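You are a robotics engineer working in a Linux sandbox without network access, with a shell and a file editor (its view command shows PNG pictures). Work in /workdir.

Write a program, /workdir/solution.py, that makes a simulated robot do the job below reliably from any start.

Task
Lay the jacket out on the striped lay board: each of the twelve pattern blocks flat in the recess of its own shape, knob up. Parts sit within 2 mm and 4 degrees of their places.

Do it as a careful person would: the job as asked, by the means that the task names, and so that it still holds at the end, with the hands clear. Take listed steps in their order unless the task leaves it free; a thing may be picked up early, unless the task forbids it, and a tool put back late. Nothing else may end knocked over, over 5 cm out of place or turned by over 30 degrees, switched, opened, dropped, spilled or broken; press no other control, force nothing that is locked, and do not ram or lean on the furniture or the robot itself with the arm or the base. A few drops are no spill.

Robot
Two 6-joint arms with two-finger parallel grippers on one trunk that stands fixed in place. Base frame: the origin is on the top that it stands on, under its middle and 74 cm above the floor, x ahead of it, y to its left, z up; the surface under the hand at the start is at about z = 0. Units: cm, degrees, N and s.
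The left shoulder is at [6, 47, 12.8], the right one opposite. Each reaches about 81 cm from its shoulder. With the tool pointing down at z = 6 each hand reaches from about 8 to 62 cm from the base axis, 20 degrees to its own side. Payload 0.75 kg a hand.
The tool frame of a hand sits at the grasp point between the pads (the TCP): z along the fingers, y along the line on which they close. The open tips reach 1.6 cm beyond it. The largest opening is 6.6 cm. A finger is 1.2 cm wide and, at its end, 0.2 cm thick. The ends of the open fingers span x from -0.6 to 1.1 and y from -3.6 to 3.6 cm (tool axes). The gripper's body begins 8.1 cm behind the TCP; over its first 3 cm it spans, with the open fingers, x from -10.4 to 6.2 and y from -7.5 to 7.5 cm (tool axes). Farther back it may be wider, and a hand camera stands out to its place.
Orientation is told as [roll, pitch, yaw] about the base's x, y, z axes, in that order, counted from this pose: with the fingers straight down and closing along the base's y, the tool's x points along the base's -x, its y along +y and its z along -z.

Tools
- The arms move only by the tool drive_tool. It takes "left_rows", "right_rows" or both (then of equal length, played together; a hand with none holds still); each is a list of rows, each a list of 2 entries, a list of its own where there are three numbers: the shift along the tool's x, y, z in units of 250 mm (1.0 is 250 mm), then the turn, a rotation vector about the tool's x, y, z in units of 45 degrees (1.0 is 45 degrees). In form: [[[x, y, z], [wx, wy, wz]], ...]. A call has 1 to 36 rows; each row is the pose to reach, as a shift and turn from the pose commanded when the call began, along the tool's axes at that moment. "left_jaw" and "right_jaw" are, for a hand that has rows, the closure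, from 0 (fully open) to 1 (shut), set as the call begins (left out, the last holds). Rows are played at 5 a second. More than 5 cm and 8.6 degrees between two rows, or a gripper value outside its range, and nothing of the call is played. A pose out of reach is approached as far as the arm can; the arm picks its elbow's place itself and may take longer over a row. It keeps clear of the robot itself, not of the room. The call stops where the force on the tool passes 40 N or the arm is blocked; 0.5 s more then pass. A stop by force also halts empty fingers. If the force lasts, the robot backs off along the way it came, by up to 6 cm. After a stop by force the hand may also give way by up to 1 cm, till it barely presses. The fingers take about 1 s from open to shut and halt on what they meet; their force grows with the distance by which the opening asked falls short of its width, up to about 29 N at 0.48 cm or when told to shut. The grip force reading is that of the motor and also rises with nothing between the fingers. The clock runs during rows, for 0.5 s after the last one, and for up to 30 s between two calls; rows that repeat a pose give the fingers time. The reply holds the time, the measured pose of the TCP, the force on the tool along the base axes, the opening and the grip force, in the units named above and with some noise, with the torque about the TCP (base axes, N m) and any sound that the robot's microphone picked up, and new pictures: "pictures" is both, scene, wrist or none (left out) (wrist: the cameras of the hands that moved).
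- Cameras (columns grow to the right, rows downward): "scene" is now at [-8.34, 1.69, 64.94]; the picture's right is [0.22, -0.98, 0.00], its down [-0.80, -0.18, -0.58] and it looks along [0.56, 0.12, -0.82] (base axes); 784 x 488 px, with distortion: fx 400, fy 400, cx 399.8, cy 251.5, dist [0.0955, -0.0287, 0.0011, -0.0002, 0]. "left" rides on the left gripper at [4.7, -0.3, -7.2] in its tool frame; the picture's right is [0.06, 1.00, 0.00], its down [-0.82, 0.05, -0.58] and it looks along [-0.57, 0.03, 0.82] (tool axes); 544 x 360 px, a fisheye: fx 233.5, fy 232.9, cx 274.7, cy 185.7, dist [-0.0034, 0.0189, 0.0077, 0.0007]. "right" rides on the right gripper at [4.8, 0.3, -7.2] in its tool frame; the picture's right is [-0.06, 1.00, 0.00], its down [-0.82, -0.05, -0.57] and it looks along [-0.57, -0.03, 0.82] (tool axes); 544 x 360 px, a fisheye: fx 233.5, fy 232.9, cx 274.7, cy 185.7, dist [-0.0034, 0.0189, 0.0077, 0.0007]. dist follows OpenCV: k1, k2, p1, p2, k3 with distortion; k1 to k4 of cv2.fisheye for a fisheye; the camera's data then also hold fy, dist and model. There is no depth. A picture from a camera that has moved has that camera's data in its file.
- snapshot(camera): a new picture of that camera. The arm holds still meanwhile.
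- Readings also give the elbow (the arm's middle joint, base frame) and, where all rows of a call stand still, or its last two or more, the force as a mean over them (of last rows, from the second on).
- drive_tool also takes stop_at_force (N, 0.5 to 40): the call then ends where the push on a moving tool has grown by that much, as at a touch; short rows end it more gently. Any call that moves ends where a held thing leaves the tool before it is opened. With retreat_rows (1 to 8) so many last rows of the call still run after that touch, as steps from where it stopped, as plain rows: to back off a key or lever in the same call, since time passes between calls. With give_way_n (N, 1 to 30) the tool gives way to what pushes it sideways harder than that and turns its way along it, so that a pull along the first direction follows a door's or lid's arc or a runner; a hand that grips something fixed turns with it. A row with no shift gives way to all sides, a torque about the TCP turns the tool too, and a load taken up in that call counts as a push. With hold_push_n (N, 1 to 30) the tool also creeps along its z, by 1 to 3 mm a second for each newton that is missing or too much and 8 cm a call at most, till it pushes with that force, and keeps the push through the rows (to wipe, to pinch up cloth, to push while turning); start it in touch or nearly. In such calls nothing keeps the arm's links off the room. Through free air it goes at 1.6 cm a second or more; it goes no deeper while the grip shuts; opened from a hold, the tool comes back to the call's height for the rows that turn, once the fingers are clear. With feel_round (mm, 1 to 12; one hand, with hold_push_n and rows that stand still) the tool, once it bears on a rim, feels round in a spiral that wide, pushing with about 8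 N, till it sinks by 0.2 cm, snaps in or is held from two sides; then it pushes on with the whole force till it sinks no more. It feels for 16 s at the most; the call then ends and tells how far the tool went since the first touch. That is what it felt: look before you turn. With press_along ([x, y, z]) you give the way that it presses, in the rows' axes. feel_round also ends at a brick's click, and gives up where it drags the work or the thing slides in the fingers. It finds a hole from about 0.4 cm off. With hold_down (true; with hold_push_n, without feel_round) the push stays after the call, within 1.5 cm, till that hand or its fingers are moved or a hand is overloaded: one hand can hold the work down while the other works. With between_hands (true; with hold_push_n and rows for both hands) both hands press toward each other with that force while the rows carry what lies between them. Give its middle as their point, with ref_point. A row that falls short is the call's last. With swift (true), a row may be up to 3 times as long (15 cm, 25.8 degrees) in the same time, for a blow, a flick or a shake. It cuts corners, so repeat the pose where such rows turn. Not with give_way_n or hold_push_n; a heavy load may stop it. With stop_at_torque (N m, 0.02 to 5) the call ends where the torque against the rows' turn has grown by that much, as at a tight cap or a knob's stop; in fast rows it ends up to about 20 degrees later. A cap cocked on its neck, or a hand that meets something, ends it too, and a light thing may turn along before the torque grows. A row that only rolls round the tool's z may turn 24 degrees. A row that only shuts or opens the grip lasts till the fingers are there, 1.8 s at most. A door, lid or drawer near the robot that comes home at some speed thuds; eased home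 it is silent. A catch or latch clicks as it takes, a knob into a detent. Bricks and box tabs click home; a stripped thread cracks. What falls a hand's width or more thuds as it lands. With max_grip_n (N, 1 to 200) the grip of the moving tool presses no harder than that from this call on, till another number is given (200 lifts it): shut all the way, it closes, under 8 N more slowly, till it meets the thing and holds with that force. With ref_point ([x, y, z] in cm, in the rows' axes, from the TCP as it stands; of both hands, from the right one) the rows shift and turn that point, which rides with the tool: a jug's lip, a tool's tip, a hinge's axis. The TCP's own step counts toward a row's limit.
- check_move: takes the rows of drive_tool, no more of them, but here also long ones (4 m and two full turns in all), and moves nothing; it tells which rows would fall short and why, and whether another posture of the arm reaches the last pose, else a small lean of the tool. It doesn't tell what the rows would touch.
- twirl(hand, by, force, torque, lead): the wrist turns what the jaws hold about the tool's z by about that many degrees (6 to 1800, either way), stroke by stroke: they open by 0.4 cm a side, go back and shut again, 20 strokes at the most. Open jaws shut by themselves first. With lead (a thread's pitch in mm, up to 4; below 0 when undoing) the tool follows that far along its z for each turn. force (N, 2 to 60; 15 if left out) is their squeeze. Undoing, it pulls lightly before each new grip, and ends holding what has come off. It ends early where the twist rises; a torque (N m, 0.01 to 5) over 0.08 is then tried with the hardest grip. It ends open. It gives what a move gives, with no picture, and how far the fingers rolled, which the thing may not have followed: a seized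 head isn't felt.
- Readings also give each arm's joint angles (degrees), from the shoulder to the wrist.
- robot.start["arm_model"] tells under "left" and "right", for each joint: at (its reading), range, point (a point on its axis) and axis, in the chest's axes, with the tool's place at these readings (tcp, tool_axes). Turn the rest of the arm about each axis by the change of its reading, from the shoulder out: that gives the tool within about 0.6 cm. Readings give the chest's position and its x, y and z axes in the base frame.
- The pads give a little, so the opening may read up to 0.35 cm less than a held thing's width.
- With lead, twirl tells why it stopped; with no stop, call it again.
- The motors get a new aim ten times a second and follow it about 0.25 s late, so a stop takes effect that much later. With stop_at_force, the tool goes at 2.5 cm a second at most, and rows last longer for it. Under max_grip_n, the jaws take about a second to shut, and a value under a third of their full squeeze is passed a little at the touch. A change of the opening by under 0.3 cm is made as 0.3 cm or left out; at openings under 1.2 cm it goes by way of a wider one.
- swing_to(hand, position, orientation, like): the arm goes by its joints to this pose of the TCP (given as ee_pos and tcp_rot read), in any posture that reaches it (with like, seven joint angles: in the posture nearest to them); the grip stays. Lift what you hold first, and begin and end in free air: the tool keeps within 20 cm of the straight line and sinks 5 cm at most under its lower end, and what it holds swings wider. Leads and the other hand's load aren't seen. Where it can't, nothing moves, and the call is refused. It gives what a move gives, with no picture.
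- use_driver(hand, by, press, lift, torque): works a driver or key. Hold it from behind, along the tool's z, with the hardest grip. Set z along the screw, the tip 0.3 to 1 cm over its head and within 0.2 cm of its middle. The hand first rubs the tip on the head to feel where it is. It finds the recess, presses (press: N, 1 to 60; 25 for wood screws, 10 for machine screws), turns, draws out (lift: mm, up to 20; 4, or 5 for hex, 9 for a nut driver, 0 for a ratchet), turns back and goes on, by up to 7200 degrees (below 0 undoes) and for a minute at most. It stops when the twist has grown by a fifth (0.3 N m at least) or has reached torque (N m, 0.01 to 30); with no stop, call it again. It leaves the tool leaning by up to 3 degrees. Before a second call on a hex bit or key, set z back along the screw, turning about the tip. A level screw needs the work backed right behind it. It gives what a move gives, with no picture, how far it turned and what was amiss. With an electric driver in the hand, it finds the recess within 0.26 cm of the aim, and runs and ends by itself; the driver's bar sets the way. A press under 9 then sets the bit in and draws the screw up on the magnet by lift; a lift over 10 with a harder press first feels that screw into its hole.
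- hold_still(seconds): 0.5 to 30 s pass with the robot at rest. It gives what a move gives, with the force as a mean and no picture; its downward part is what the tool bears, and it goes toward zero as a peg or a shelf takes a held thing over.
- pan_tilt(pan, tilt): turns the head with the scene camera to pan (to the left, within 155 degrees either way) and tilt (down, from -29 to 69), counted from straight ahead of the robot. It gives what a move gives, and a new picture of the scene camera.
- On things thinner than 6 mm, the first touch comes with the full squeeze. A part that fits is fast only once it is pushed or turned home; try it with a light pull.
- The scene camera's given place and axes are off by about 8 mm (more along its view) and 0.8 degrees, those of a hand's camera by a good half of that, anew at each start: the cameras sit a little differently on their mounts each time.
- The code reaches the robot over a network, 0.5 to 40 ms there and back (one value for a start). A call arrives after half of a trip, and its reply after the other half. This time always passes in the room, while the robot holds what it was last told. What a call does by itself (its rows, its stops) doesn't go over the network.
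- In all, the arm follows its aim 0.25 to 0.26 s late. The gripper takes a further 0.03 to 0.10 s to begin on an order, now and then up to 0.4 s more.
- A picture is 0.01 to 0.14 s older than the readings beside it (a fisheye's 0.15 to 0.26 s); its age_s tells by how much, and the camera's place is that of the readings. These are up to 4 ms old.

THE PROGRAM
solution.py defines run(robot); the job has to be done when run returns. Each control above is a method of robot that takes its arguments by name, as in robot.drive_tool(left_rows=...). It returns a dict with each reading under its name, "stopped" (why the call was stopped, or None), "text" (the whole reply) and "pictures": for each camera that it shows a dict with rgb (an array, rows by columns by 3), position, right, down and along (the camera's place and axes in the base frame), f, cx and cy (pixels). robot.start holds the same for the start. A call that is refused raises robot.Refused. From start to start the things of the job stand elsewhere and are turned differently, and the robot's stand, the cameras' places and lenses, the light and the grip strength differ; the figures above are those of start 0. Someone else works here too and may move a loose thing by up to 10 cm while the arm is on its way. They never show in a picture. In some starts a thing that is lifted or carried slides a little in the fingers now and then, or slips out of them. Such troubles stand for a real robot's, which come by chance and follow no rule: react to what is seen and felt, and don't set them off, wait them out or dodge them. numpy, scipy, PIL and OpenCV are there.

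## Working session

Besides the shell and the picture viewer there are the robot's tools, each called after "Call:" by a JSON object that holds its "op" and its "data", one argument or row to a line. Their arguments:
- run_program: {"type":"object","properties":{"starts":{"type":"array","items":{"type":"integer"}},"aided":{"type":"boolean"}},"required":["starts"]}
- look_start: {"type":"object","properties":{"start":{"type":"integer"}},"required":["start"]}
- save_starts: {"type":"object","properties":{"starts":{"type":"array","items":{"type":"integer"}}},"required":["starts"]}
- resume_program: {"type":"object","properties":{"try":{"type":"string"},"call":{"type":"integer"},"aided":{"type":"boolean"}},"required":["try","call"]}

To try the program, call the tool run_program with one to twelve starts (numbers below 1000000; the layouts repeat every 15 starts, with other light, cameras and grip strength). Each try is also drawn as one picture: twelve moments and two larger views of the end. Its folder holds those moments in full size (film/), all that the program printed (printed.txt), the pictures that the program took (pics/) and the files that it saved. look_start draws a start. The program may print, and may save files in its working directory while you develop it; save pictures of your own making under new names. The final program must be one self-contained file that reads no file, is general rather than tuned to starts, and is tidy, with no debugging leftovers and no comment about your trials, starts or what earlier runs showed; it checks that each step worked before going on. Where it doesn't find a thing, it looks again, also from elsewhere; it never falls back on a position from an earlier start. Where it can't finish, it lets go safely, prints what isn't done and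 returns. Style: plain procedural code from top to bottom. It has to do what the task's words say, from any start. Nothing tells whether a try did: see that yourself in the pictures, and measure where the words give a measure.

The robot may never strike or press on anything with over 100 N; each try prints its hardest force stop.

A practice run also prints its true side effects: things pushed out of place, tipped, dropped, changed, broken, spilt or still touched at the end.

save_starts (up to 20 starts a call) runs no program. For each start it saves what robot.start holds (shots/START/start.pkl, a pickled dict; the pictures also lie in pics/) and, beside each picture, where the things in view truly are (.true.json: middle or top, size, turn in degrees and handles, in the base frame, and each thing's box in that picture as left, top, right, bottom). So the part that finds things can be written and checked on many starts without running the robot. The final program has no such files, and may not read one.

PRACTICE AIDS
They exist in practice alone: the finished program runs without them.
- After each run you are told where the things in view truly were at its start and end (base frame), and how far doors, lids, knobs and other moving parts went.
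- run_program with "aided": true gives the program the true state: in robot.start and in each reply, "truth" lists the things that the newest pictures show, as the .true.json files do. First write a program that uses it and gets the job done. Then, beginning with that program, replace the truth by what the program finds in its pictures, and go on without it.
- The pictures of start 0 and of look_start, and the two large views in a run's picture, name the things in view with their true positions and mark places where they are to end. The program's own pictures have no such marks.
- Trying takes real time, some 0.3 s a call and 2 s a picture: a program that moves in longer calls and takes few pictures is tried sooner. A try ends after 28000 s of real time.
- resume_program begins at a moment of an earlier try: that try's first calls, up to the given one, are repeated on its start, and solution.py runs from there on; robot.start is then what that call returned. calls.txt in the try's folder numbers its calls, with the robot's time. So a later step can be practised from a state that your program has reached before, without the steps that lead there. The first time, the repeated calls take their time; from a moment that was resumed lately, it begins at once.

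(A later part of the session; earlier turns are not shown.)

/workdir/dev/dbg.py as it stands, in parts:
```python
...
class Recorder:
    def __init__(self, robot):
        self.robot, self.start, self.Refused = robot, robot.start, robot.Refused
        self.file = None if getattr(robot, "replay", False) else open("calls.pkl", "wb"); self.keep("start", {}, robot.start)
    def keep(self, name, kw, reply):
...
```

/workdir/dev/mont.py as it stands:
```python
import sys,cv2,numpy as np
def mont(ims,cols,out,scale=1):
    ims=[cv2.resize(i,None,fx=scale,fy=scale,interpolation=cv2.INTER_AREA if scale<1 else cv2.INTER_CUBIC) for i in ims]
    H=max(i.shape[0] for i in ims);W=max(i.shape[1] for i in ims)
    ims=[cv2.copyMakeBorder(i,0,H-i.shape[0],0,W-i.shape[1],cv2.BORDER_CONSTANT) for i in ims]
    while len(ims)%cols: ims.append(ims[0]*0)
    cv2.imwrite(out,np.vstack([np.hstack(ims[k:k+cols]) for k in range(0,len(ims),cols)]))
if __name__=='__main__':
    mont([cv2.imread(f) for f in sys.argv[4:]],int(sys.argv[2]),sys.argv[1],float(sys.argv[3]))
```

Call:
{"op": "run_program", "data": {
  "starts": [0]
}}

```text
start 0: the program ran to its end; ended at 334 s after 167 calls; force stops 0; side effects: none; picture: runs/007_start0/film.png
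truly, at the start (base frame, cm): lay board middle [27.0, 2.1, 1.2], turned -93.0 degrees; forepart block middle [29.1, -28.5, 1.4], turned 146.0 degrees; backpart block middle [52.4, 21.1, 1.4], turned -90.0 degrees; backpart block middle [43.5, -31.5, 1.4], turned 90.0 degrees; forepart block middle [17.3, 33.5, 1.4], turned 91.0 degrees; sleeve block middle [37.5, 32.2, 1.4], turned 14.0 degrees; undersleeve block middle [62.5, -36.5, 1.4], turned -154.0 degrees; collar block middle [58.7, 37.5, 1.4], turned 27.0 degrees; belt block middle [54.5, 7.7, 1.4], turned 174.0 degrees; undersleeve block middle [65.1, 23.7, 1.4], turned 166.0 degrees; sleeve block middle [65.0, -18.0, 1.4], turned 1.0 degrees; pocket block middle [53.1, -13.8, 1.4], turned 100.0 degrees; pocket block middle [69.7, 16.0, 1.4], turned 176.0 degrees
truly, at the end (base frame, cm): lay board middle [27.0, 2.1, 1.2], turned -93.0 degrees; forepart block middle [29.1, -28.5, 1.4], turned 146.0 degrees; backpart block middle [24.5, 12.2, 3.0], turned 87.0 degrees; backpart block middle [43.5, -31.5, 1.4], turned 90.0 degrees; forepart block middle [36.9, 11.6, 3.0], turned 87.0 degrees; sleeve block middle [16.5, -2.3, 3.0], turned 87.0 degrees; undersleeve block middle [62.5, -36.5, 1.4], turned -154.0 degrees; collar block middle [25.3, -1.3, 3.0], turned -93.0 degrees; belt block middle [54.5, 7.7, 1.4], turned 174.0 degrees; undersleeve block middle [65.1, 23.7, 1.4], turned 166.0 degrees; sleeve block middle [65.0, -18.0, 1.4], turned 1.0 degrees; pocket block middle [53.1, -13.8, 1.4], turned 100.0 degrees; pocket block middle [69.7, 16.0, 1.4], turned 176.0 degrees
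0 -0.23>
[135 279s]    board 114 0.65 <0.5 -0.2 0.0 mm -0.08 0.33 0.19>
[135 279s]   result 0 <-0.3 0.1 -1.9 mm 0.02 -0.31 -0.38>
[140 287s]    fit tan sleeve 179 1.00 <-0.3 -0.0 -1.7 mm -1.21 0.07 0.23> | free 179 1.00 <-0.3 -0.0 -1.7 mm -1.51 0.19 0.26>
[140 287s]   confirm <-0.3 -0.0 -1.7 mm -1.21 0.07 0.23>
[140 287s]   seated at <0.0 -0.3 -0.0 mm -0.01 -0.00 0.30>
[140 287s] PLAN green forepart left tilt 0 heading 70 seat (17.00 32.75 0.90 yaw -88.0 tilt 0.0) -> (36.65 10.86 2.55 yaw -93.1 tilt 0.0)
[142 292s]    fit green forepart 245 1.00 <0.0 -0.4 -1.3 mm -0.05 -0.02 -0.71> | free 245 1.00 <0.0 -0.4 -1.3 mm -0.07 -0.03 -0.71>
[142 292s]    fit green forepart 79 0.33 <-1.2 -0.6 -0.5 mm 0.01 0.43 -1.25> | free 116 0.50 <-0.6 0.7 4.1 mm 5.76 8.11 -3.16>
[142 292s]    fit green sleeve 61 0.31 <-1.9 0.4 0.9 mm 0.00 0.06 4.01> | free 62 0.31 <-1.3 0.7 2.5 mm 2.77 2.57 3.77>
[142 292s]    fit green sleeve 21 0.11 <1.0 3.0 -0.4 mm -0.04 -0.01 4.37> | free 38 0.19 <6.6 5.5 6.9 mm 1.01 2.10 10.42>
[142 292s]   look green forepart (16.96 32.75 0.77 yaw -88.7 tilt 0.1) moved <0.0 -0.4 -1.3 mm -0.05 -0.02 -0.71>
[144 295s]    fit green forepart 194 1.00 <0.3 -0.1 -0.0 mm 0.05 -0.14 -0.13> | free 194 1.00 <0.2 -0.1 -0.0 mm 0.08 -0.18 -0.13>
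[145 297s]   at grip <-0.2 -0.4 -0.2 mm -0.01 0.01 -0.06>
[147 301s]   lifted 1.11 29.0
[149 306s]    fit green forepart 86 0.51 <0.2 -0.3 -0.3 mm 0.09 0.31 4.40> | free 84 0.50 <0.2 -0.3 -0.4 mm 0.21 0.39 4.42>
[149 306s]    board 281 0.72 <-0.5 0.3 -1.4 mm 0.23 0.05 0.08>
[154 312s]    fit green forepart 132 0.79 <0.0 -0.3 0.0 mm 0.61 0.02 -0.13> | free 133 0.80 <-0.0 -0.3 0.0 mm 0.85 -0.00 -0.14>
[154 312s]    board 157 0.60 <0.8 0.3 -0.5 mm -0.28 0.34 0.19>
[154 312s]   hover miss <-0.8 -0.6 10.7 mm 0.70 -0.45 -0.17>
[158 317s]   low miss <0.5 0.1 6.9 mm -0.15 0.02 0.04>
[159 319s]   bearing <-0.2 -0.5 1.7 mm -0.23 0.07 0.10> ('F', [0.5, -0.4, 2.4])
[160 320s]   pressed <-0.2 -0.5 -1.0 mm -0.09 -0.08 0.09> ('F', [-1.8, 1.1, 7.6])
[161 321s]    fit green forepart 166 0.99 <-0.2 0.4 -0.3 mm 0.16 -0.28 0.06> | free 166 0.99 <-0.2 0.4 -0.3 mm 0.25 -0.33 0.04>
[161 321s]    board 157 0.70 <-0.7 -0.6 1.1 mm -0.14 -0.30 -0.27>
[161 321s]   result 0 <-0.1 0.1 -1.7 mm 0.21 -0.06 0.42>
[166 328s]    fit green forepart 237 1.00 <-0.8 -0.3 -1.5 mm -0.06 -0.21 0.09> | free 237 1.00 <-0.9 -0.3 -1.5 mm -0.04 -0.27 0.07>
[166 328s]   confirm <-0.8 -0.3 -1.5 mm -0.06 -0.21 0.09>
[166 328s]   seated at <-0.2 -0.6 -0.0 mm -0.02 -0.00 0.17>
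```

```bash
cd /workdir && cut -c1-200 runs/007_start0/printed.txt | head -130; ls runs/007_start0 runs/007_start0/film
```

```text
[5 7s] mount left 110 1.00 <-0.2 -5.2 1.8 mm 0.51 -0.26 -0.09>
[7 14s] sight left 1170 0.96 <-4.0 -5.9 2.2 mm -0.92 -2.17 0.36>
[7 14s] calibration cost 2.3 (26.88 2.39 2.30 yaw -93.2 tilt 0.0) [-0.38  0.22 -0.08  1.94  1.38 -0.16  0.03 -0.01  0.  ] [0. 0. 0. 0. 0. 0. 0. 0. 0.]
[9 19s] sight left 861 0.95 <0.2 0.2 0.9 mm -0.14 0.11 0.13>
[9 19s] calibration cost 2.6 (26.84 2.22 2.30 yaw -93.1 tilt 0.0) [-0.47  0.2  -0.31  1.86  1.32 -0.22  0.2  -0.04  0.  ] [0. 0. 0. 0. 0. 0. 0. 0. 0.]
[12 29s] sight left 981 0.96 <-0.1 -0.4 -0.0 mm 0.00 -0.10 -0.10>
[12 29s] calibration cost 3.2 (26.78 2.22 2.30 yaw -93.1 tilt 0.0) [-0.52  0.16 -0.35  1.85  1.35 -0.33  0.24  0.02  0.01] [0. 0. 0. 0. 0. 0. 0. 0. 0.]
[14 35s] sight left 337 0.94 <0.7 -0.1 -0.7 mm -0.38 -0.07 -0.04>
[14 35s] calibration cost 5.9 (26.90 2.18 2.30 yaw -93.2 tilt 0.0) [-0.42  0.45 -0.26  1.88  1.4  -0.15  0.1  -0.35  0.15] [0. 0. 0. 0. 0. 0. 0. 0. 0.]
[17 45s] mount right 110 1.00 <2.5 0.8 -4.6 mm -0.01 0.03 -0.19>
[19 52s] sight right 1296 0.96 <1.4 7.7 -2.5 mm 2.73 -1.07 1.69>
[19 52s] calibration cost 7.6 (26.96 2.21 2.30 yaw -93.1 tilt 0.0) [-0.35  0.44 -0.25  1.88  1.4  -0.15  0.1  -0.35  0.15] [-0.9  -0.28  0.04  2.86  0.2   0.49 -0.04  0.   -0.  ]
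[21 58s] sight right 842 0.86 <0.0 0.7 0.4 mm -0.04 -0.00 0.09>
[21 58s] calibration cost 8.2 (26.97 2.23 2.30 yaw -93.1 tilt 0.0) [-0.32  0.39 -0.22  1.88  1.39 -0.14  0.12 -0.34  0.17] [-0.82 -0.4   0.01  2.78  0.18  0.64  0.1  -0.   -0.01]
[24 68s] sight right 770 0.93 <0.1 -0.5 -0.9 mm -0.06 -0.01 -0.03>
[24 68s] calibration cost 8.7 (26.95 2.24 2.30 yaw -93.1 tilt 0.0) [-0.34  0.36 -0.19  1.88  1.39 -0.13  0.13 -0.33  0.18] [-0.79 -0.58 -0.1   2.75  0.2   0.7   0.26  0.08 -0.01]
[26 74s] sight right 635 0.97 <-0.5 0.6 -0.1 mm 0.05 -0.21 0.06>
[26 74s] calibration cost 10.2 (26.95 2.28 2.30 yaw -93.1 tilt 0.0) [-0.33  0.23 -0.09  1.88  1.36 -0.09  0.19 -0.31  0.24] [-0.75 -0.44 -0.07  2.75  0.22  0.79  0.19 -0.06  0.11]
[29 85s] survey 0 58 green forepart 0.89 0.89 (17.00 32.75 0.90 yaw -88.0 tilt 0.0)
[29 85s] survey 0 58 green sleeve 0.85 0.85 (64.75 -17.75 0.90 yaw 0.0 tilt 0.0)
[29 85s] survey 0 58 green backpart 0.83 0.83 (52.25 21.25 0.90 yaw 92.0 tilt 0.0)
[29 85s] survey 0 58 tan forepart 0.78 0.78 (29.75 -28.50 0.90 yaw 148.0 tilt 0.0)
[29 85s] survey 0 58 green undersleeve 0.78 0.78 (62.00 -36.00 0.90 yaw -152.0 tilt 0.0)
[29 85s] survey 0 58 tan sleeve 0.77 0.77 (37.50 32.50 0.90 yaw -164.0 tilt 0.0)
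[29 85s] survey 0 58 tan undersleeve 0.72 0.72 (64.50 23.75 0.90 yaw -16.0 tilt 0.0)
[29 85s] survey 0 58 tan pocket 0.69 0.69 (52.50 -13.25 0.90 yaw -84.0 tilt 0.0)
[29 85s] survey 0 58 tan collar 0.68 0.68 (58.25 37.50 0.90 yaw 28.0 tilt 0.0)
[29 85s] survey 0 58 tan belt 0.67 0.67 (54.00 7.75 0.90 yaw -8.0 tilt 0.0)
[29 85s] survey 0 58 tan pocket 0.66 0.66 (68.50 16.25 0.90 yaw 176.0 tilt 0.0)
[29 85s] survey 0 58 tan backpart 0.62 0.62 (43.25 -31.25 0.90 yaw 92.0 tilt 0.0)
[29 85s] PLAN green backpart left tilt 0 heading -90 seat (52.25 21.25 0.90 yaw 92.0 tilt 0.0) -> (24.20 12.28 2.55 yaw -93.1 tilt 0.0)
[31 96s]    fit green backpart 212 0.97 <-0.2 -1.2 -3.1 mm -0.00 0.07 1.86> | free 211 0.96 <-0.1 -1.2 -3.1 mm -0.04 0.16 1.83>
[31 96s]    fit green backpart 63 0.29 <-0.1 2.0 -2.1 mm -0.00 -0.07 -1.44> | free 64 0.29 <-2.3 2.0 -2.6 mm -2.29 -3.61 -2.29>
[31 96s]    fit green sleeve 62 0.34 <0.8 0.3 0.7 mm 0.02 -0.02 -0.62> | free 60 0.33 <2.5 0.2 1.5 mm 1.16 0.11 -0.10>
[31 96s]    fit green sleeve 42 0.22 <0.9 2.3 0.9 mm -0.07 0.12 3.42> | free 53 0.28 <4.0 1.8 -1.1 mm -4.17 6.90 2.19>
[31 96s]   look green backpart (52.37 21.63 0.59 yaw 89.9 tilt 0.1) moved <3.7 -1.4 -3.1 mm 0.00 0.07 -2.14>
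[33 99s]    fit green backpart 0 0.00 <0.0 0.0 0.0 mm -0.00 -0.00 -0.00> | free 0 0.00 <0.0 0.0 0.0 mm -0.00 -0.00 -0.00>
[34 100s] PLAN green backpart left tilt 0 heading -90 seat (52.37 21.63 0.59 yaw 89.9 tilt 0.1) -> (24.20 12.28 2.55 yaw -93.1 tilt 0.0)
[36 103s]    fit green backpart 153 1.00 <-0.6 0.9 -2.6 mm 0.01 -0.23 -1.00> | free 153 1.00 <-0.8 0.9 -2.3 mm 0.16 -0.75 -1.02>
[36 103s]    fit green backpart 40 0.26 <-1.5 -1.6 -1.1 mm 0.06 0.08 -1.07> | free 43 0.28 <-0.9 -1.7 -2.7 mm 3.62 -0.13 -1.29>
[36 103s]   look green backpart (45.69 17.16 0.64 yaw 95.0 tilt 0.2) moved <-44.9 66.7 0.4 mm 0.02 -0.30 5.15>
[36 103s] PLAN green backpart left tilt 0 heading -90 seat (45.69 17.16 0.64 yaw 95.0 tilt 0.2) -> (24.20 12.28 2.55 yaw -93.1 tilt 0.0)
[38 106s]    fit green backpart 227 1.00 <-0.2 0.3 -2.6 mm 0.29 -0.15 -0.97> | free 227 1.00 <-0.3 0.3 -2.6 mm 0.52 -0.26 -0.94>
[38 106s]    fit green backpart 62 0.28 <-0.5 0.4 -1.8 mm 0.04 -0.08 -0.52> | free 68 0.30 <-1.6 0.7 -2.5 mm 0.49 -1.92 -1.19>
[38 106s]    fit green sleeve 59 0.31 <0.9 0.4 0.4 mm 0.00 -0.02 0.45> | free 60 0.32 <2.3 0.0 1.9 mm 0.92 -0.70 0.69>
[38 106s]    fit green sleeve 32 0.16 <0.9 1.9 0.5 mm -0.05 0.11 3.39> | free 54 0.28 <6.4 1.8 -1.3 mm -2.69 12.98 1.11>
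[38 106s]   look green backpart (45.67 17.13 0.64 yaw 95.0 tilt 0.3) moved <-0.2 0.3 0.1 mm 0.27 0.08 0.03>
[40 109s]    fit green backpart 175 0.99 <-0.1 0.0 -0.0 mm 0.19 0.03 -0.01> | free 175 0.99 <-0.1 -0.0 -0.0 mm 0.21 0.08 -0.02>
[42 112s]   at grip <0.7 -0.1 0.7 mm 0.19 0.30 0.11>
[44 117s]   lifted 1.11 29.1
[47 127s]    fit green backpart 78 0.55 <-0.3 -0.8 0.4 mm -0.02 -0.10 -0.17> | free 78 0.53 <-0.5 -0.8 0.5 mm -0.36 -0.26 -0.15>
[47 127s]    board 464 0.89 <-0.0 -0.4 0.5 mm -0.12 -0.21 0.04>
[49 130s]    fit green backpart 106 0.76 <-0.1 0.2 0.0 mm 0.05 -0.12 0.15> | free 106 0.76 <-0.1 0.2 0.0 mm 0.08 -0.15 0.16>
[49 130s]    board 269 0.77 <-0.1 -0.5 -0.3 mm -0.15 0.11 -0.29>
[49 130s]   hover miss <-0.2 0.8 11.2 mm 0.43 0.11 0.29>
[53 135s]   low miss <-0.4 -1.0 7.2 mm -0.30 0.00 0.17>
[54 137s]   bearing <0.3 0.1 4.0 mm -0.04 0.01 0.02> ('F', [-0.8, 0.6, 5.6])
[55 139s]   pressed <0.5 -0.5 -1.8 mm -0.12 0.13 -0.28> ('F', [-1.3, 2.6, 7.1])
[56 140s]    fit green backpart 137 0.99 <0.1 0.1 0.6 mm 0.73 -0.39 0.52> | free 140 1.00 <0.1 0.2 0.4 mm 2.01 -0.39 0.53>
[56 140s]    board 229 0.72 <0.2 -0.1 -0.2 mm 0.07 -0.04 0.10>
[56 140s]   result 0 <0.4 -0.1 -1.1 mm 0.55 -0.24 0.14>
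[61 147s]    fit green backpart 214 1.00 <0.6 0.3 -1.9 mm 1.14 -0.09 0.02> | free 213 1.00 <0.7 0.3 -1.9 mm 1.29 0.01 -0.00>
[61 147s]   confirm <0.6 0.3 -1.9 mm 1.14 -0.09 0.02>
[61 147s]   seated at <-0.2 0.7 -0.0 mm 0.01 0.00 -0.13>
[61 147s] PLAN tan collar left tilt 0 heading 90 seat (58.25 37.50 0.90 yaw 28.0 tilt 0.0) -> (25.21 -1.22 2.55 yaw -93.1 tilt 0.0)
[64 163s]    fit tan collar 125 1.00 <-0.5 0.9 -3.6 mm -0.13 -0.01 -1.11> | free 124 1.00 <-0.6 0.9 -3.7 mm -0.83 -0.28 -1.20>
[64 163s]    fit tan collar 20 0.16 <0.3 1.1 -0.7 mm 0.04 -0.01 -0.53> | free 27 0.21 <0.6 0.8 -1.3 mm 5.46 -0.40 -0.96>
[64 163s]    fit tan belt 54 0.52 <2.4 0.4 0.6 mm -0.01 0.01 -0.65> | free 52 0.50 <1.4 1.1 2.8 mm 1.41 0.32 -0.85>
[64 163s]    fit tan belt 54 0.52 <-2.4 -0.4 0.6 mm 0.01 -0.01 -0.65> | free 52 0.50 <-1.5 -1.1 2.8 mm -1.54 -0.44 -0.92>
[64 163s]   look tan collar (58.36 37.96 0.54 yaw 26.9 tilt 0.1) moved <3.1 3.5 -3.6 mm -0.13 -0.01 -1.11>
[66 166s]    fit tan collar 97 0.98 <-0.4 0.0 -0.6 mm -0.14 -0.01 -0.04> | free 98 0.99 <-0.4 -0.0 -0.5 mm -0.93 -0.18 -0.10>
[67 168s]   at grip <0.3 -0.8 -0.7 mm 0.06 -0.11 -0.02>
[69 172s]   lifted 1.11 29.0
[71 179s]    fit tan collar 18 0.21 <-0.7 -2.4 0.3 mm 0.12 -0.04 0.48> | free 34 0.41 <3.9 -3.5 2.9 mm 0.28 8.57 1.11>
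[71 179s]    board 495 0.82 <0.2 0.1 0.1 mm -0.09 -0.04 0.13>
[76 186s]    fit tan collar 45 0.52 <-1.0 -0.1 -0.1 mm 0.02 0.35 -0.45> | free 44 0.51 <-0.1 -0.4 0.8 mm -0.38 2.77 0.18>
[76 186s]    board 292 0.75 <0.6 -0.2 -1.2 mm 0.50 -0.30 -0.03>
[76 186s]   hover miss <-1.2 0.1 14.2 mm -0.37 0.54 -0.57>
[80 191s]   low miss <0.2 0.8 13.0 mm 0.27 -0.38 -0.19>
[81 193s]   bearing <1.5 0.9 10.3 mm 0.53 -0.79 -0.16> ('F', [-1.0, 3.5, 15.4])
[82 200s]   stirred <1.7 0.7 10.5 mm 0.32 -0.88 -0.21> ('F', [-1.0, 5.2, 15.9])
[83 207s]   stirred <2.7 0.4 10.2 mm 0.62 -0.90 -0.32> ('F', [1.6, 0.1, 14.8])
[84 208s]    fit tan collar 16 0.19 <-2.5 0.1 -0.3 mm -0.01 0.37 -1.60> | free 69 0.88 <-3.4 3.7 -3.9 mm -0.53 0.84 0.40>
[84 208s]    board 283 0.74 <0.2 0.2 -0.0 mm 0.01 -0.07 -0.02>
[84 208s]   result 0 <-0.6 4.2 6.4 mm 0.11 -0.01 0.20>
[89 213s]    fit tan collar 31 0.37 <-0.0 -0.5 -0.4 mm 0.10 0.13 -0.83> | free 77 0.94 <1.0 -0.3 1.2 mm -0.61 -8.49 -0.96>
[89 213s]    board 285 0.75 <0.1 -0.2 0.2 mm -0.02 0.00 0.02>
[89 213s]   hover miss <2.5 -1.8 12.4 mm -0.70 -8.77 -0.79>
[94 219s]    fit tan collar 72 0.88 <0.1 -0.0 -0.1 mm -0.01 -0.20 0.07> | free 73 0.89 <-0.5 -0.1 -0.0 mm -0.54 -1.61 -0.44>
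[94 219s]    board 298 0.77 <-0.2 0.4 0.0 mm 0.06 0.05 0.04>
[94 219s]   hover miss <0.1 -1.1 9.9 mm -0.20 -0.28 0.12>
[98 224s]   low miss <1.2 -0.9 8.7 mm -0.14 -0.30 0.09>
[99 225s]   bearing <-1.0 -0.2 1.1 mm -0.11 0.21 0.08> ('F', [-1.5, 0.8, 2.3])
[100 227s]   pressed <-0.7 0.2 -0.5 mm 0.02 0.14 0.15> ('F', [-0.1, 0.5, 10.6])
[101 228s]    fit tan collar 79 0.96 <-0.3 0.1 -0.2 mm -0.10 -0.02 -0.36> | free 79 0.96 <-0.4 0.1 -0.2 mm -0.84 -0.39 -0.51>
[101 228s]    board 270 0.76 <0.1 -0.3 -0.2 mm -0.05 -0.01 0.01>
[101 228s]   result 1 <-1.0 0.6 -0.5 mm -0.03 0.13 -0.22>
[106 235s]    fit tan collar 125 0.99 <-0.7 0.7 -1.7 mm -0.67 0.17 -0.12> | free 125 0.99 <-0.8 0.7 -1.8 mm -1.07 -0.26 -0.25>
[106 235s]   confirm <-0.7 0.7 -1.7 mm -0.67 0.17 -0.12>
[106 235s]   seated at <-0.3 0.1 -0.0 mm -0.00 0.00 -0.21>
[106 235s] PLAN tan sleeve left tilt 0 heading 90 seat (37.50 32.50 0.90 yaw -164.0 tilt 0.0) -> (16.40 -1.94 2.55 yaw -93.1 tilt 0.0)
[108 240s]    fit tan sleeve 191 0.97 <-0.9 0.9 -2.2 mm 0.10 0.19 -1.45> | free 192 0.98 <-0.6 0.9 -2.3 mm 0.32 0.71 -1.28>
[108 240s]    fit tan sleeve 47 0.24 <-0.2 2.2 -0.9 mm 0.05 -0.11 1.36> | free 62 0.31 <-3.6 2.9 -0.3 mm 4.42 -8.64 2.16>
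[108 240s]    fit tan backpart 74 0.31 <0.6 0.3 0.9 mm -0.06 -0.02 -0.96> | free 79 0.34 <3.6 1.1 2.3 mm -2.98 2.24 -2.08>
[108 240s]    fit tan backpart 25 0.10 <3.7 -1.4 2.8 mm 0.11 0.24 -1.30> | free 79 0.33 <8.8 -2.0 5.9 mm -4.23 10.91 2.43>
[108 240s]   look tan sleeve (37.41 32.64 0.68 yaw -165.5 tilt 0.2) moved <0.5 -1.6 -2.2 mm 0.10 0.19 -1.45>
[110 244s]    fit tan sleeve 139 0.98 <0.1 0.4 -0.2 mm -0.11 -0.05 0.04> | free 140 0.99 <0.1 0.4 -0.2 mm -0.39 -0.06 0.01>
[113 248s]   at grip <-0.2 0.1 0.2 mm -0.16 -0.08 0.10>
[115 252s]   lifted 1.11 29.0
[117 258s]    fit tan sleeve 63 0.57 <0.1 -0.5 -0.0 mm -0.24 -0.08 -1.13> | free 64 0.58 <0.2 -0.6 -0.0 mm -1.47 0.12 -1.12>
[117 258s]    board 339 0.86 <0.6 -0.2 0.9 mm 0.03 -0.05 0.05>
[122 264s]    fit tan sleeve 106 0.95 <0.1 0.5 0.1 mm 0.14 0.06 1.02> | free 106 0.95 <0.0 0.6 0.1 mm 0.88 -0.04 1.02>
[122 264s]    board 203 0.70 <-1.1 -1.0 -0.4 mm -0.09 -0.11 0.42>
[122 264s]   hover miss <1.0 1.4 12.3 mm 0.36 0.13 0.54>
[124 266s]    fit tan sleeve 76 0.69 <0.1 -0.8 -0.2 mm -0.07 0.27 -1.12> | free 86 0.77 <2.5 -1.2 0.2 mm 1.90 3.53 0.71>
[124 266s]    board 186 0.75 <-0.1 0.1 0.1 mm 0.00 0.01 0.08>
[124 266s]   hover miss <0.1 -1.5 11.7 mm -0.18 0.29 -1.49>
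[128 270s]    fit tan sleeve 107 0.95 <0.0 0.8 0.2 mm 0.09 -0.06 1.22> | free 107 0.95 <-0.1 0.8 0.2 mm 0.54 -0.19 1.19>
[128 270s]    board 203 0.73 <0.2 -0.1 0.1 mm 0.00 -0.01 -0.14>
[128 270s]   hover miss <0.2 1.2 11.7 mm 0.09 -0.18 1.39>
[132 275s]   low miss <-0.4 -0.8 7.8 mm -0.17 0.11 0.09>
[133 277s]   bearing <-0.3 0.3 3.6 mm 0.05 0.35 -0.00> ('F', [-0.2, 1.7, 1.5])
[134 279s]   pressed <0.9 0.1 -2.0 mm 0.01 0.04 -0.00> ('F', [0.8, -3.1, 7.4])
[135 279s]    fit tan sleeve 108 0.98 <-0.3 0.2 -0.0 mm -0.03 -0.02 -0.20> | free 108 0.98 <-0.3 0.2 -0.0 mm -0.01 -0.10 -0.23>
[135 279s]    board 114 0.65 <0.5 -0.2 0.0 mm -0.08 0.33 0.19>
[135 279s]   result 0 <-0.3 0.1 -1.9 mm 0.02 -0.31 -0.38>
[140 287s]    fit tan sleeve 179 1.00 <-0.3 -0.0 -1.7 mm -1.21 0.07 0.23> | free 179 1.00 <-0.3 -0.0 -1.7 mm -1.51 0.19 0.26>
[140 287s]   confirm <-0.3 -0.0 -1.7 mm -1.21 0.07 0.23>
[140 287s]   seated at <0.0 -0.3 -0.0 mm -0.01 -0.00 0.30>
[140 287s] PLAN green forepart left tilt 0 heading 70 seat (17.00 32.75 0.90 yaw -88.0 tilt 0.0) -> (36.65 10.86 2.55 yaw -93.1 tilt 0.0)
runs/007_start0:
calls.txt
film
film.png
pics
printed.txt
solution.py

runs/007_start0/film:
00_0s.png
01_19s.png
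02_43s.png
03_66s.png
04_85s.png
05_106s.png
06_139s.png
07_178s.png
08_211s.png
09_248s.png
10_291s.png
11_334s.png
```

View /workdir/runs/007_start0/film.png

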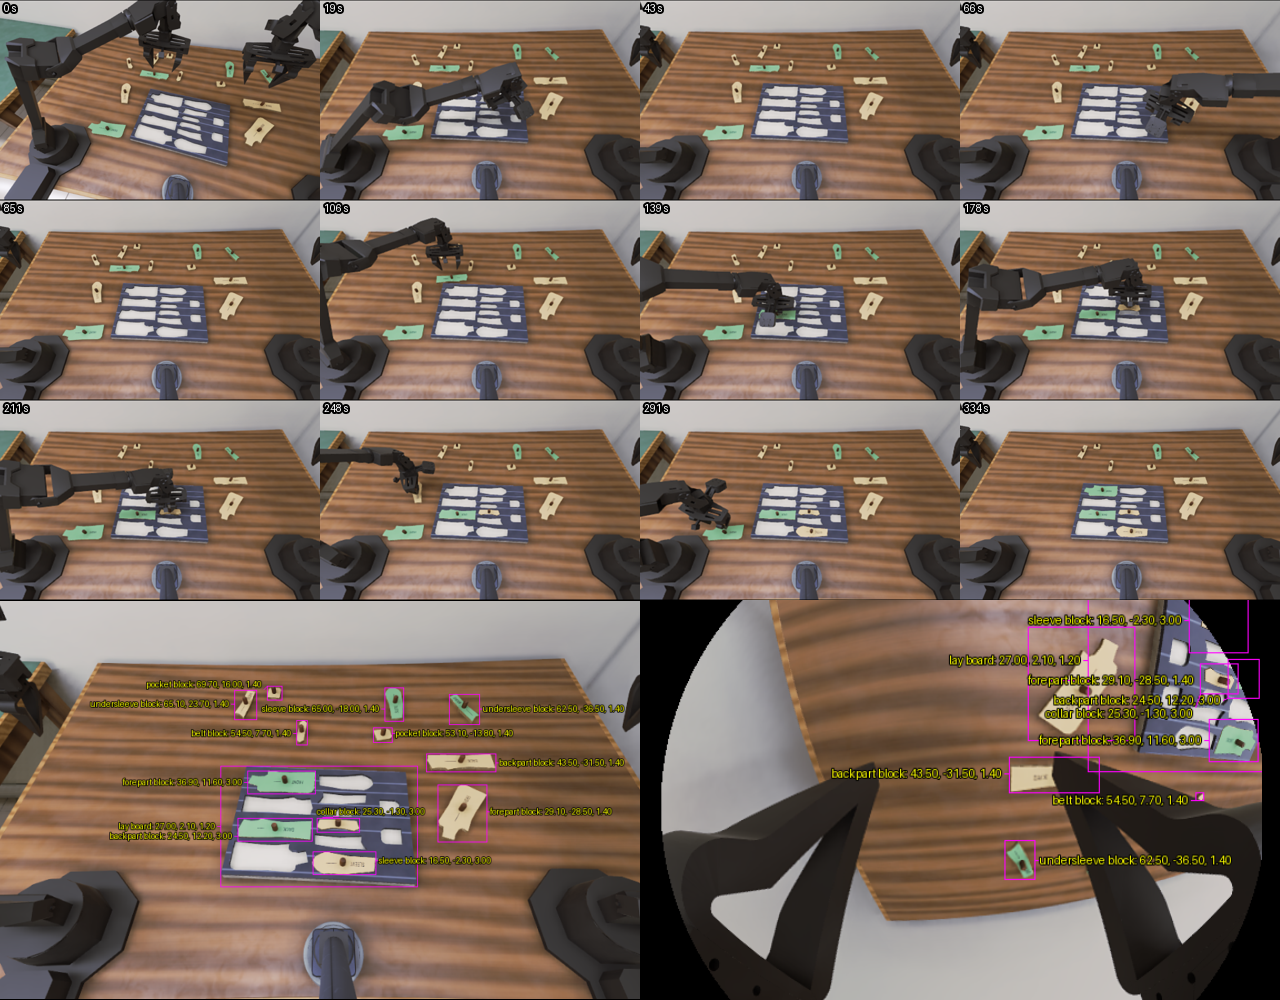

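```bash
cd /workdir && sed -i 's/calls.pkl/log.pkl/' dev/dbg.py && cd runs/007_start0/pics && python3 ../../../dev/mont.py /workdir/v/a.png 3 1 047_left.png 049_left.png 056_left.png 071_left.png 076_left.png 084_left.png 124_left.png 149_left.png 166_left.png; cat 047_left.json
```

```text
[ WARN:0@0.012] global loadsave.cpp:275 findDecoder imread_('047_left.png'): can't open/read file: check file path/integrity
[ WARN:0@0.012] global loadsave.cpp:275 findDecoder imread_('049_left.png'): can't open/read file: check file path/integrity
[ WARN:0@0.012] global loadsave.cpp:275 findDecoder imread_('056_left.png'): can't open/read file: check file path/integrity
[ WARN:0@0.012] global loadsave.cpp:275 findDecoder imread_('071_left.png'): can't open/read file: check file path/integrity
[ WARN:0@0.012] global loadsave.cpp:275 findDecoder imread_('076_left.png'): can't open/read file: check file path/integrity
[ WARN:0@0.012] global loadsave.cpp:275 findDecoder imread_('084_left.png'): can't open/read file: check file path/integrity
[ WARN:0@0.012] global loadsave.cpp:275 findDecoder imread_('124_left.png'): can't open/read file: check file path/integrity
[ WARN:0@0.020] global loadsave.cpp:275 findDecoder imread_('166_left.png'): can't open/read file: check file path/integrity
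Traceback (most recent call last):
  File "/workdir/runs/007_start0/pics/../../../dev/mont.py", line 9, in <module>
    mont([cv2.imread(f) for f in sys.argv[4:]],int(sys.argv[2]),sys.argv[1],float(sys.argv[3]))
    ~~~~^^^^^^^^^^^^^^^^^^^^^^^^^^^^^^^^^^^^^^^^^^^^^^^^^^^^^^^^^^^^^^^^^^^^^^^^^^^^^^^^^^^^^^^
  File "/workdir/runs/007_start0/pics/../../../dev/mont.py", line 3, in mont
    ims=[cv2.resize(i,None,fx=scale,fy=scale,interpolation=cv2.INTER_AREA if scale<1 else cv2.INTER_CUBIC) for i in ims]
         ~~~~~~~~~~^^^^^^^^^^^^^^^^^^^^^^^^^^^^^^^^^^^^^^^^^^^^^^^^^^^^^^^^^^^^^^^^^^^^^^^^^^^^^^^^^^^^^^^
cv2.error: OpenCV(4.12.0) /io/opencv/modules/imgproc/src/resize.cpp:4208: error: (-215:Assertion failed) !ssize.empty() in function 'resize'

cat: 047_left.json: No such file or directory
```

View /workdir/v/a.png

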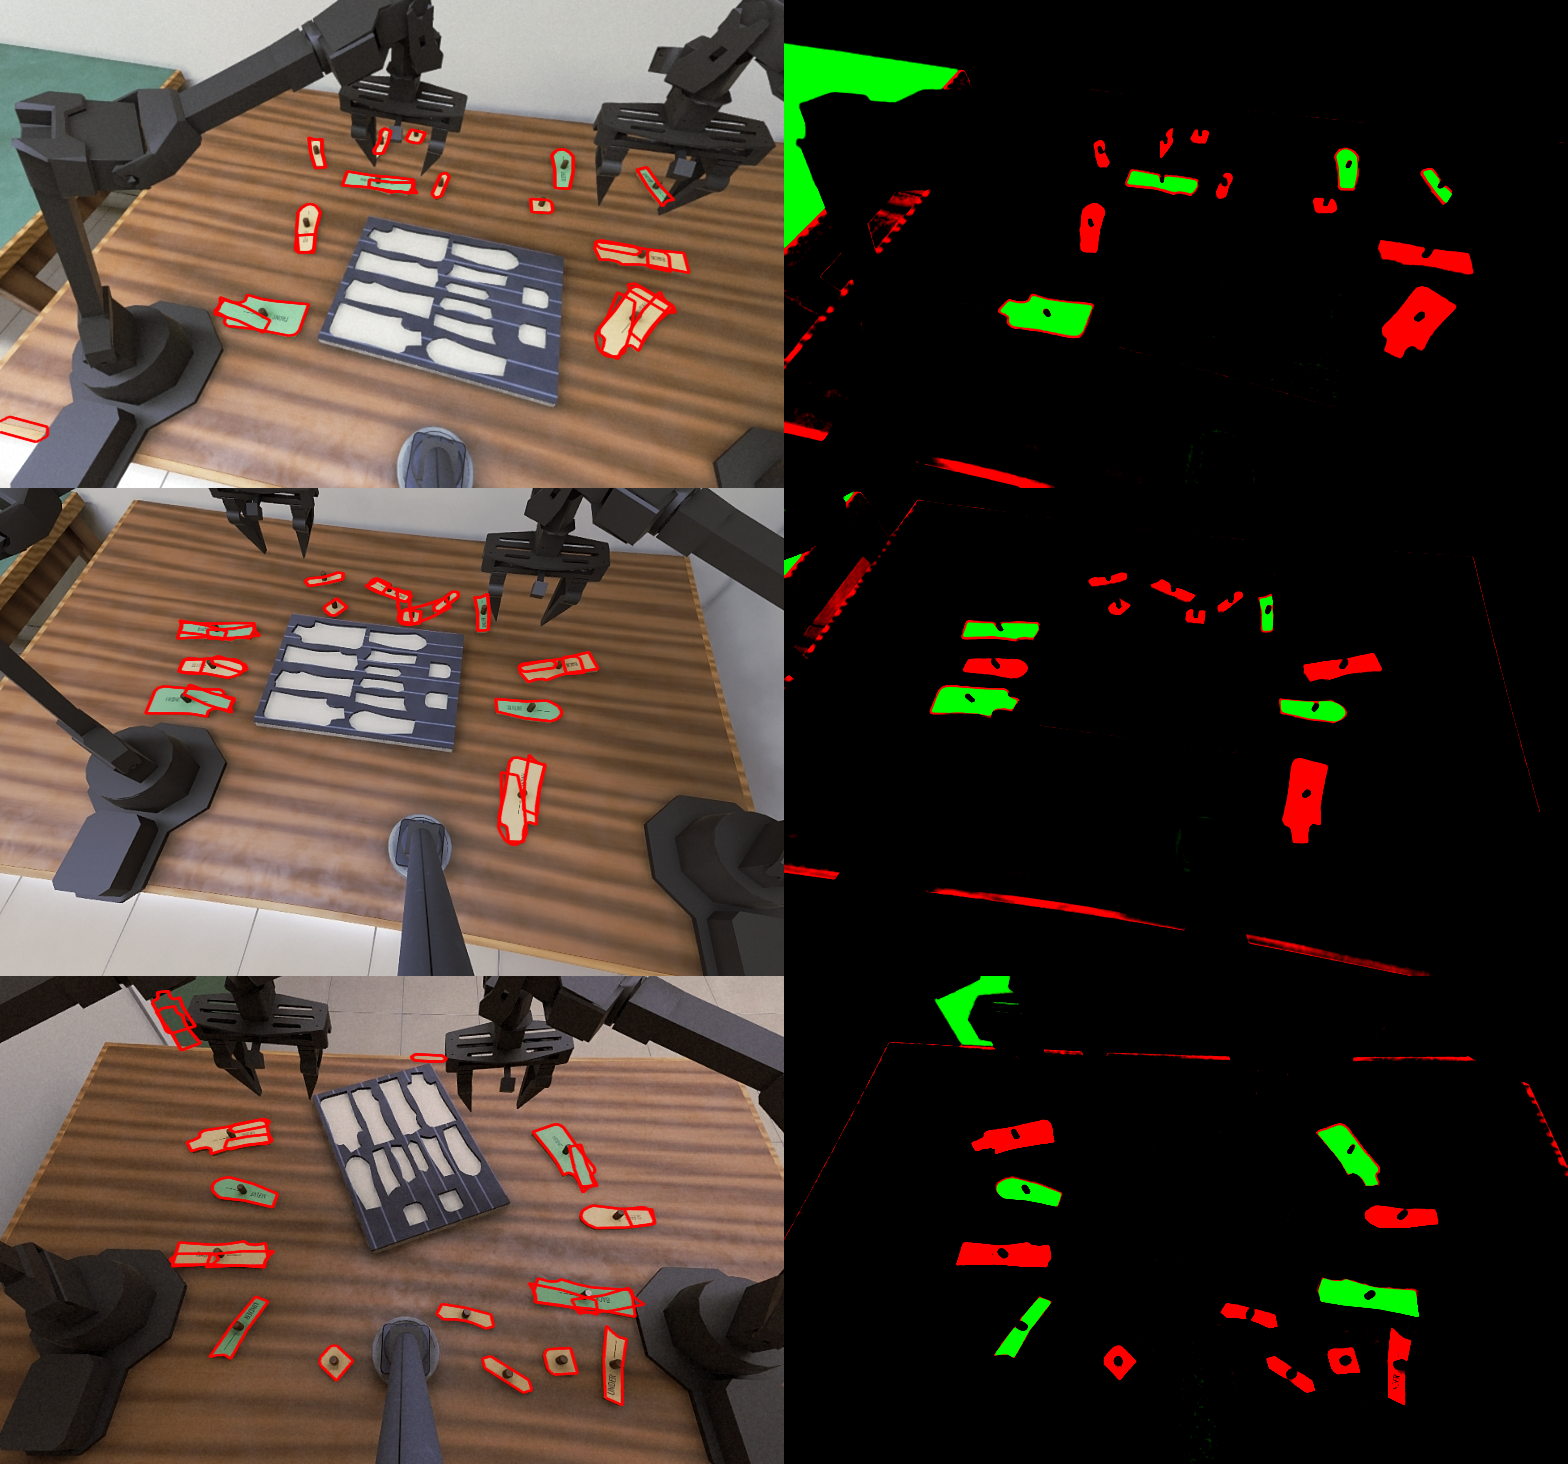

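```bash
cd /workdir/runs/007_start0 && ls pics/*.png | xargs -n1 basename | tr '\n' ' '; sed -n 1,12p calls.txt; ls -la . /workdir/*.pkl
```

```text
000_left.png 000_right.png 000_scene.png 003_scene.png 005_left.png 008_left.png 011_left.png 015_left.png 018_left.png 022_right.png 025_right.png 028_right.png 032_right.png 035_right.png 039_scene.png 042_left.png 044_left.png 048_left.png 050_left.png 053_left.png 062_left.png 064_left.png 072_left.png 078_left.png 082_left.png 085_left.png 091_left.png 096_left.png 106_left.png 112_left.png 117_left.png 125_left.png 130_left.png 133_left.png 135_left.png 143_left.png 149_left.png 151_left.png 155_left.png 163_left.png 168_left.png 171_left.png 173_left.png 178_left.png 184_left.png 191_left.png 197_left.png 1 1.8 s swing_to
2 3.5 s swing_to
3 4.7 s pan_tilt
4 6.1 s drive_tool
5 6.8 s drive_tool
6 12.9 s drive_tool
7 13.7 s drive_tool
8 18.5 s drive_tool
9 19.3 s drive_tool
10 27.4 s drive_tool
11 28.7 s drive_tool
12 29.4 s drive_tool
.:
total 1544
drwxr-xr-x  4 agent agent    4096 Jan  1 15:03 .
drwxr-xr-x 10 agent agent    4096 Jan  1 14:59 ..
-rw-r--r--  1 agent agent    3687 Jan  1  1970 calls.txt
drwxr-xr-x  2 agent agent    4096 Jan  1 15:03 film
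-rw-r--r--  1 agent agent 1474490 Jan  1  1970 film.png
drwxr-xr-x  2 agent agent    4096 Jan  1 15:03 pics
-rw-r--r--  1 agent agent   14191 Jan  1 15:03 printed.txt
-rw-r--r--  1 agent agent   67432 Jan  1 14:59 solution.pyls: cannot access '/workdir/*.pkl': No such file or directory
```

```bash
cd /workdir/runs/007_start0/pics && python3 ../../../dev/mont.py /workdir/v/a.png 3 1 062_left.png 064_left.png 072_left.png 091_left.png 096_left.png 106_left.png 151_left.png 178_left.png 197_left.png; cat 062_left.json
```

```text
{"position": [28.55, 12.15, 16.55], "right": [0.028, -0.9991, 0.0323], "down": [-0.8107, -0.0038, 0.5854], "along": [-0.5846, -0.0426, -0.8101], "f": 233.5, "cx": 274.7, "cy": 185.7, "fy": 232.9, "dist": [-0.0034, 0.0189, 0.0077, 0.0007], "model": "fisheye", "age_s": 0.196}
```

View /workdir/v/a.png

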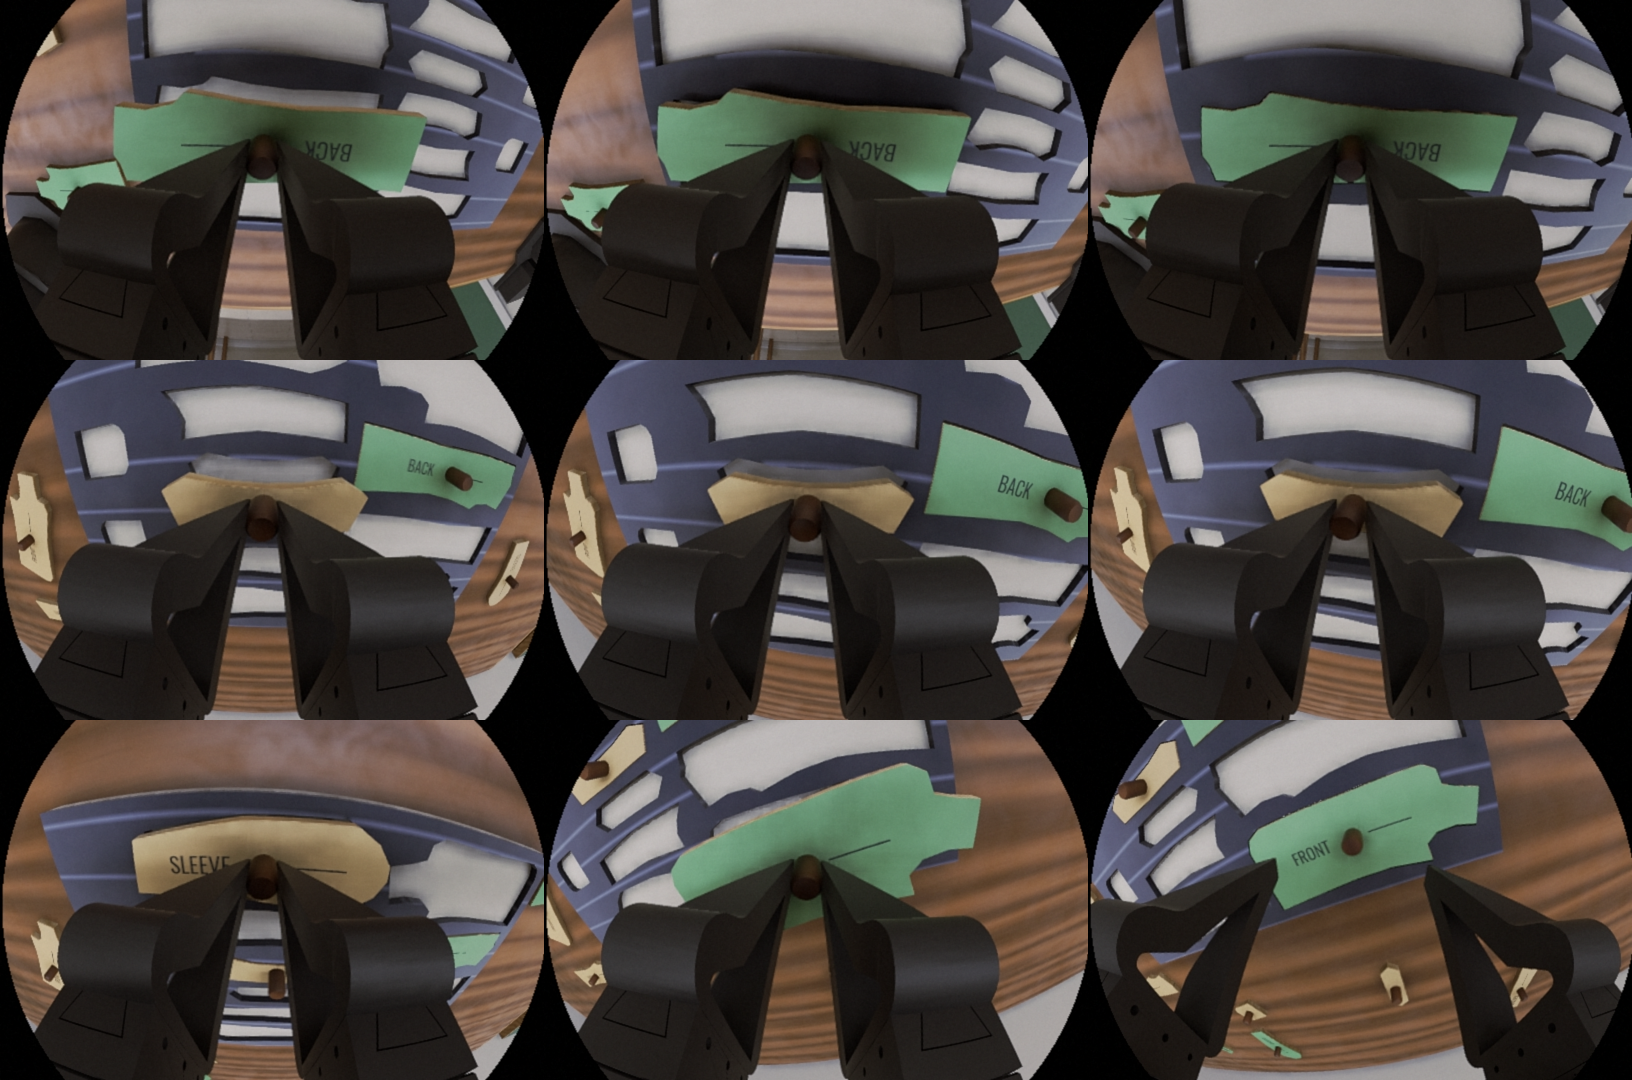

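```bash
cd /workdir/runs/007_start0/pics && python3 - <<'E'
import cv2,sys,numpy as np
sys.path.insert(0,'/workdir/dev')
from mont import mont
ims=[]
for n,(x,y) in (('091',(240,90)),('096',(240,90)),('112',(240,90)),('117',(240,90)),('151',(240,70)),('149',(240,70)),('064',(100,70)),('178',(280,30)),('133',(200,60)),('130',(240,80)),('163',(240,70)),('085',(220,70))):
    im=cv2.imread(f'{n}_left.png'); ims.append(im[y:y+90,x:x+160])
mont(ims,3,'/workdir/v/a.png',3.4)
E
```

```text
(no output)
```

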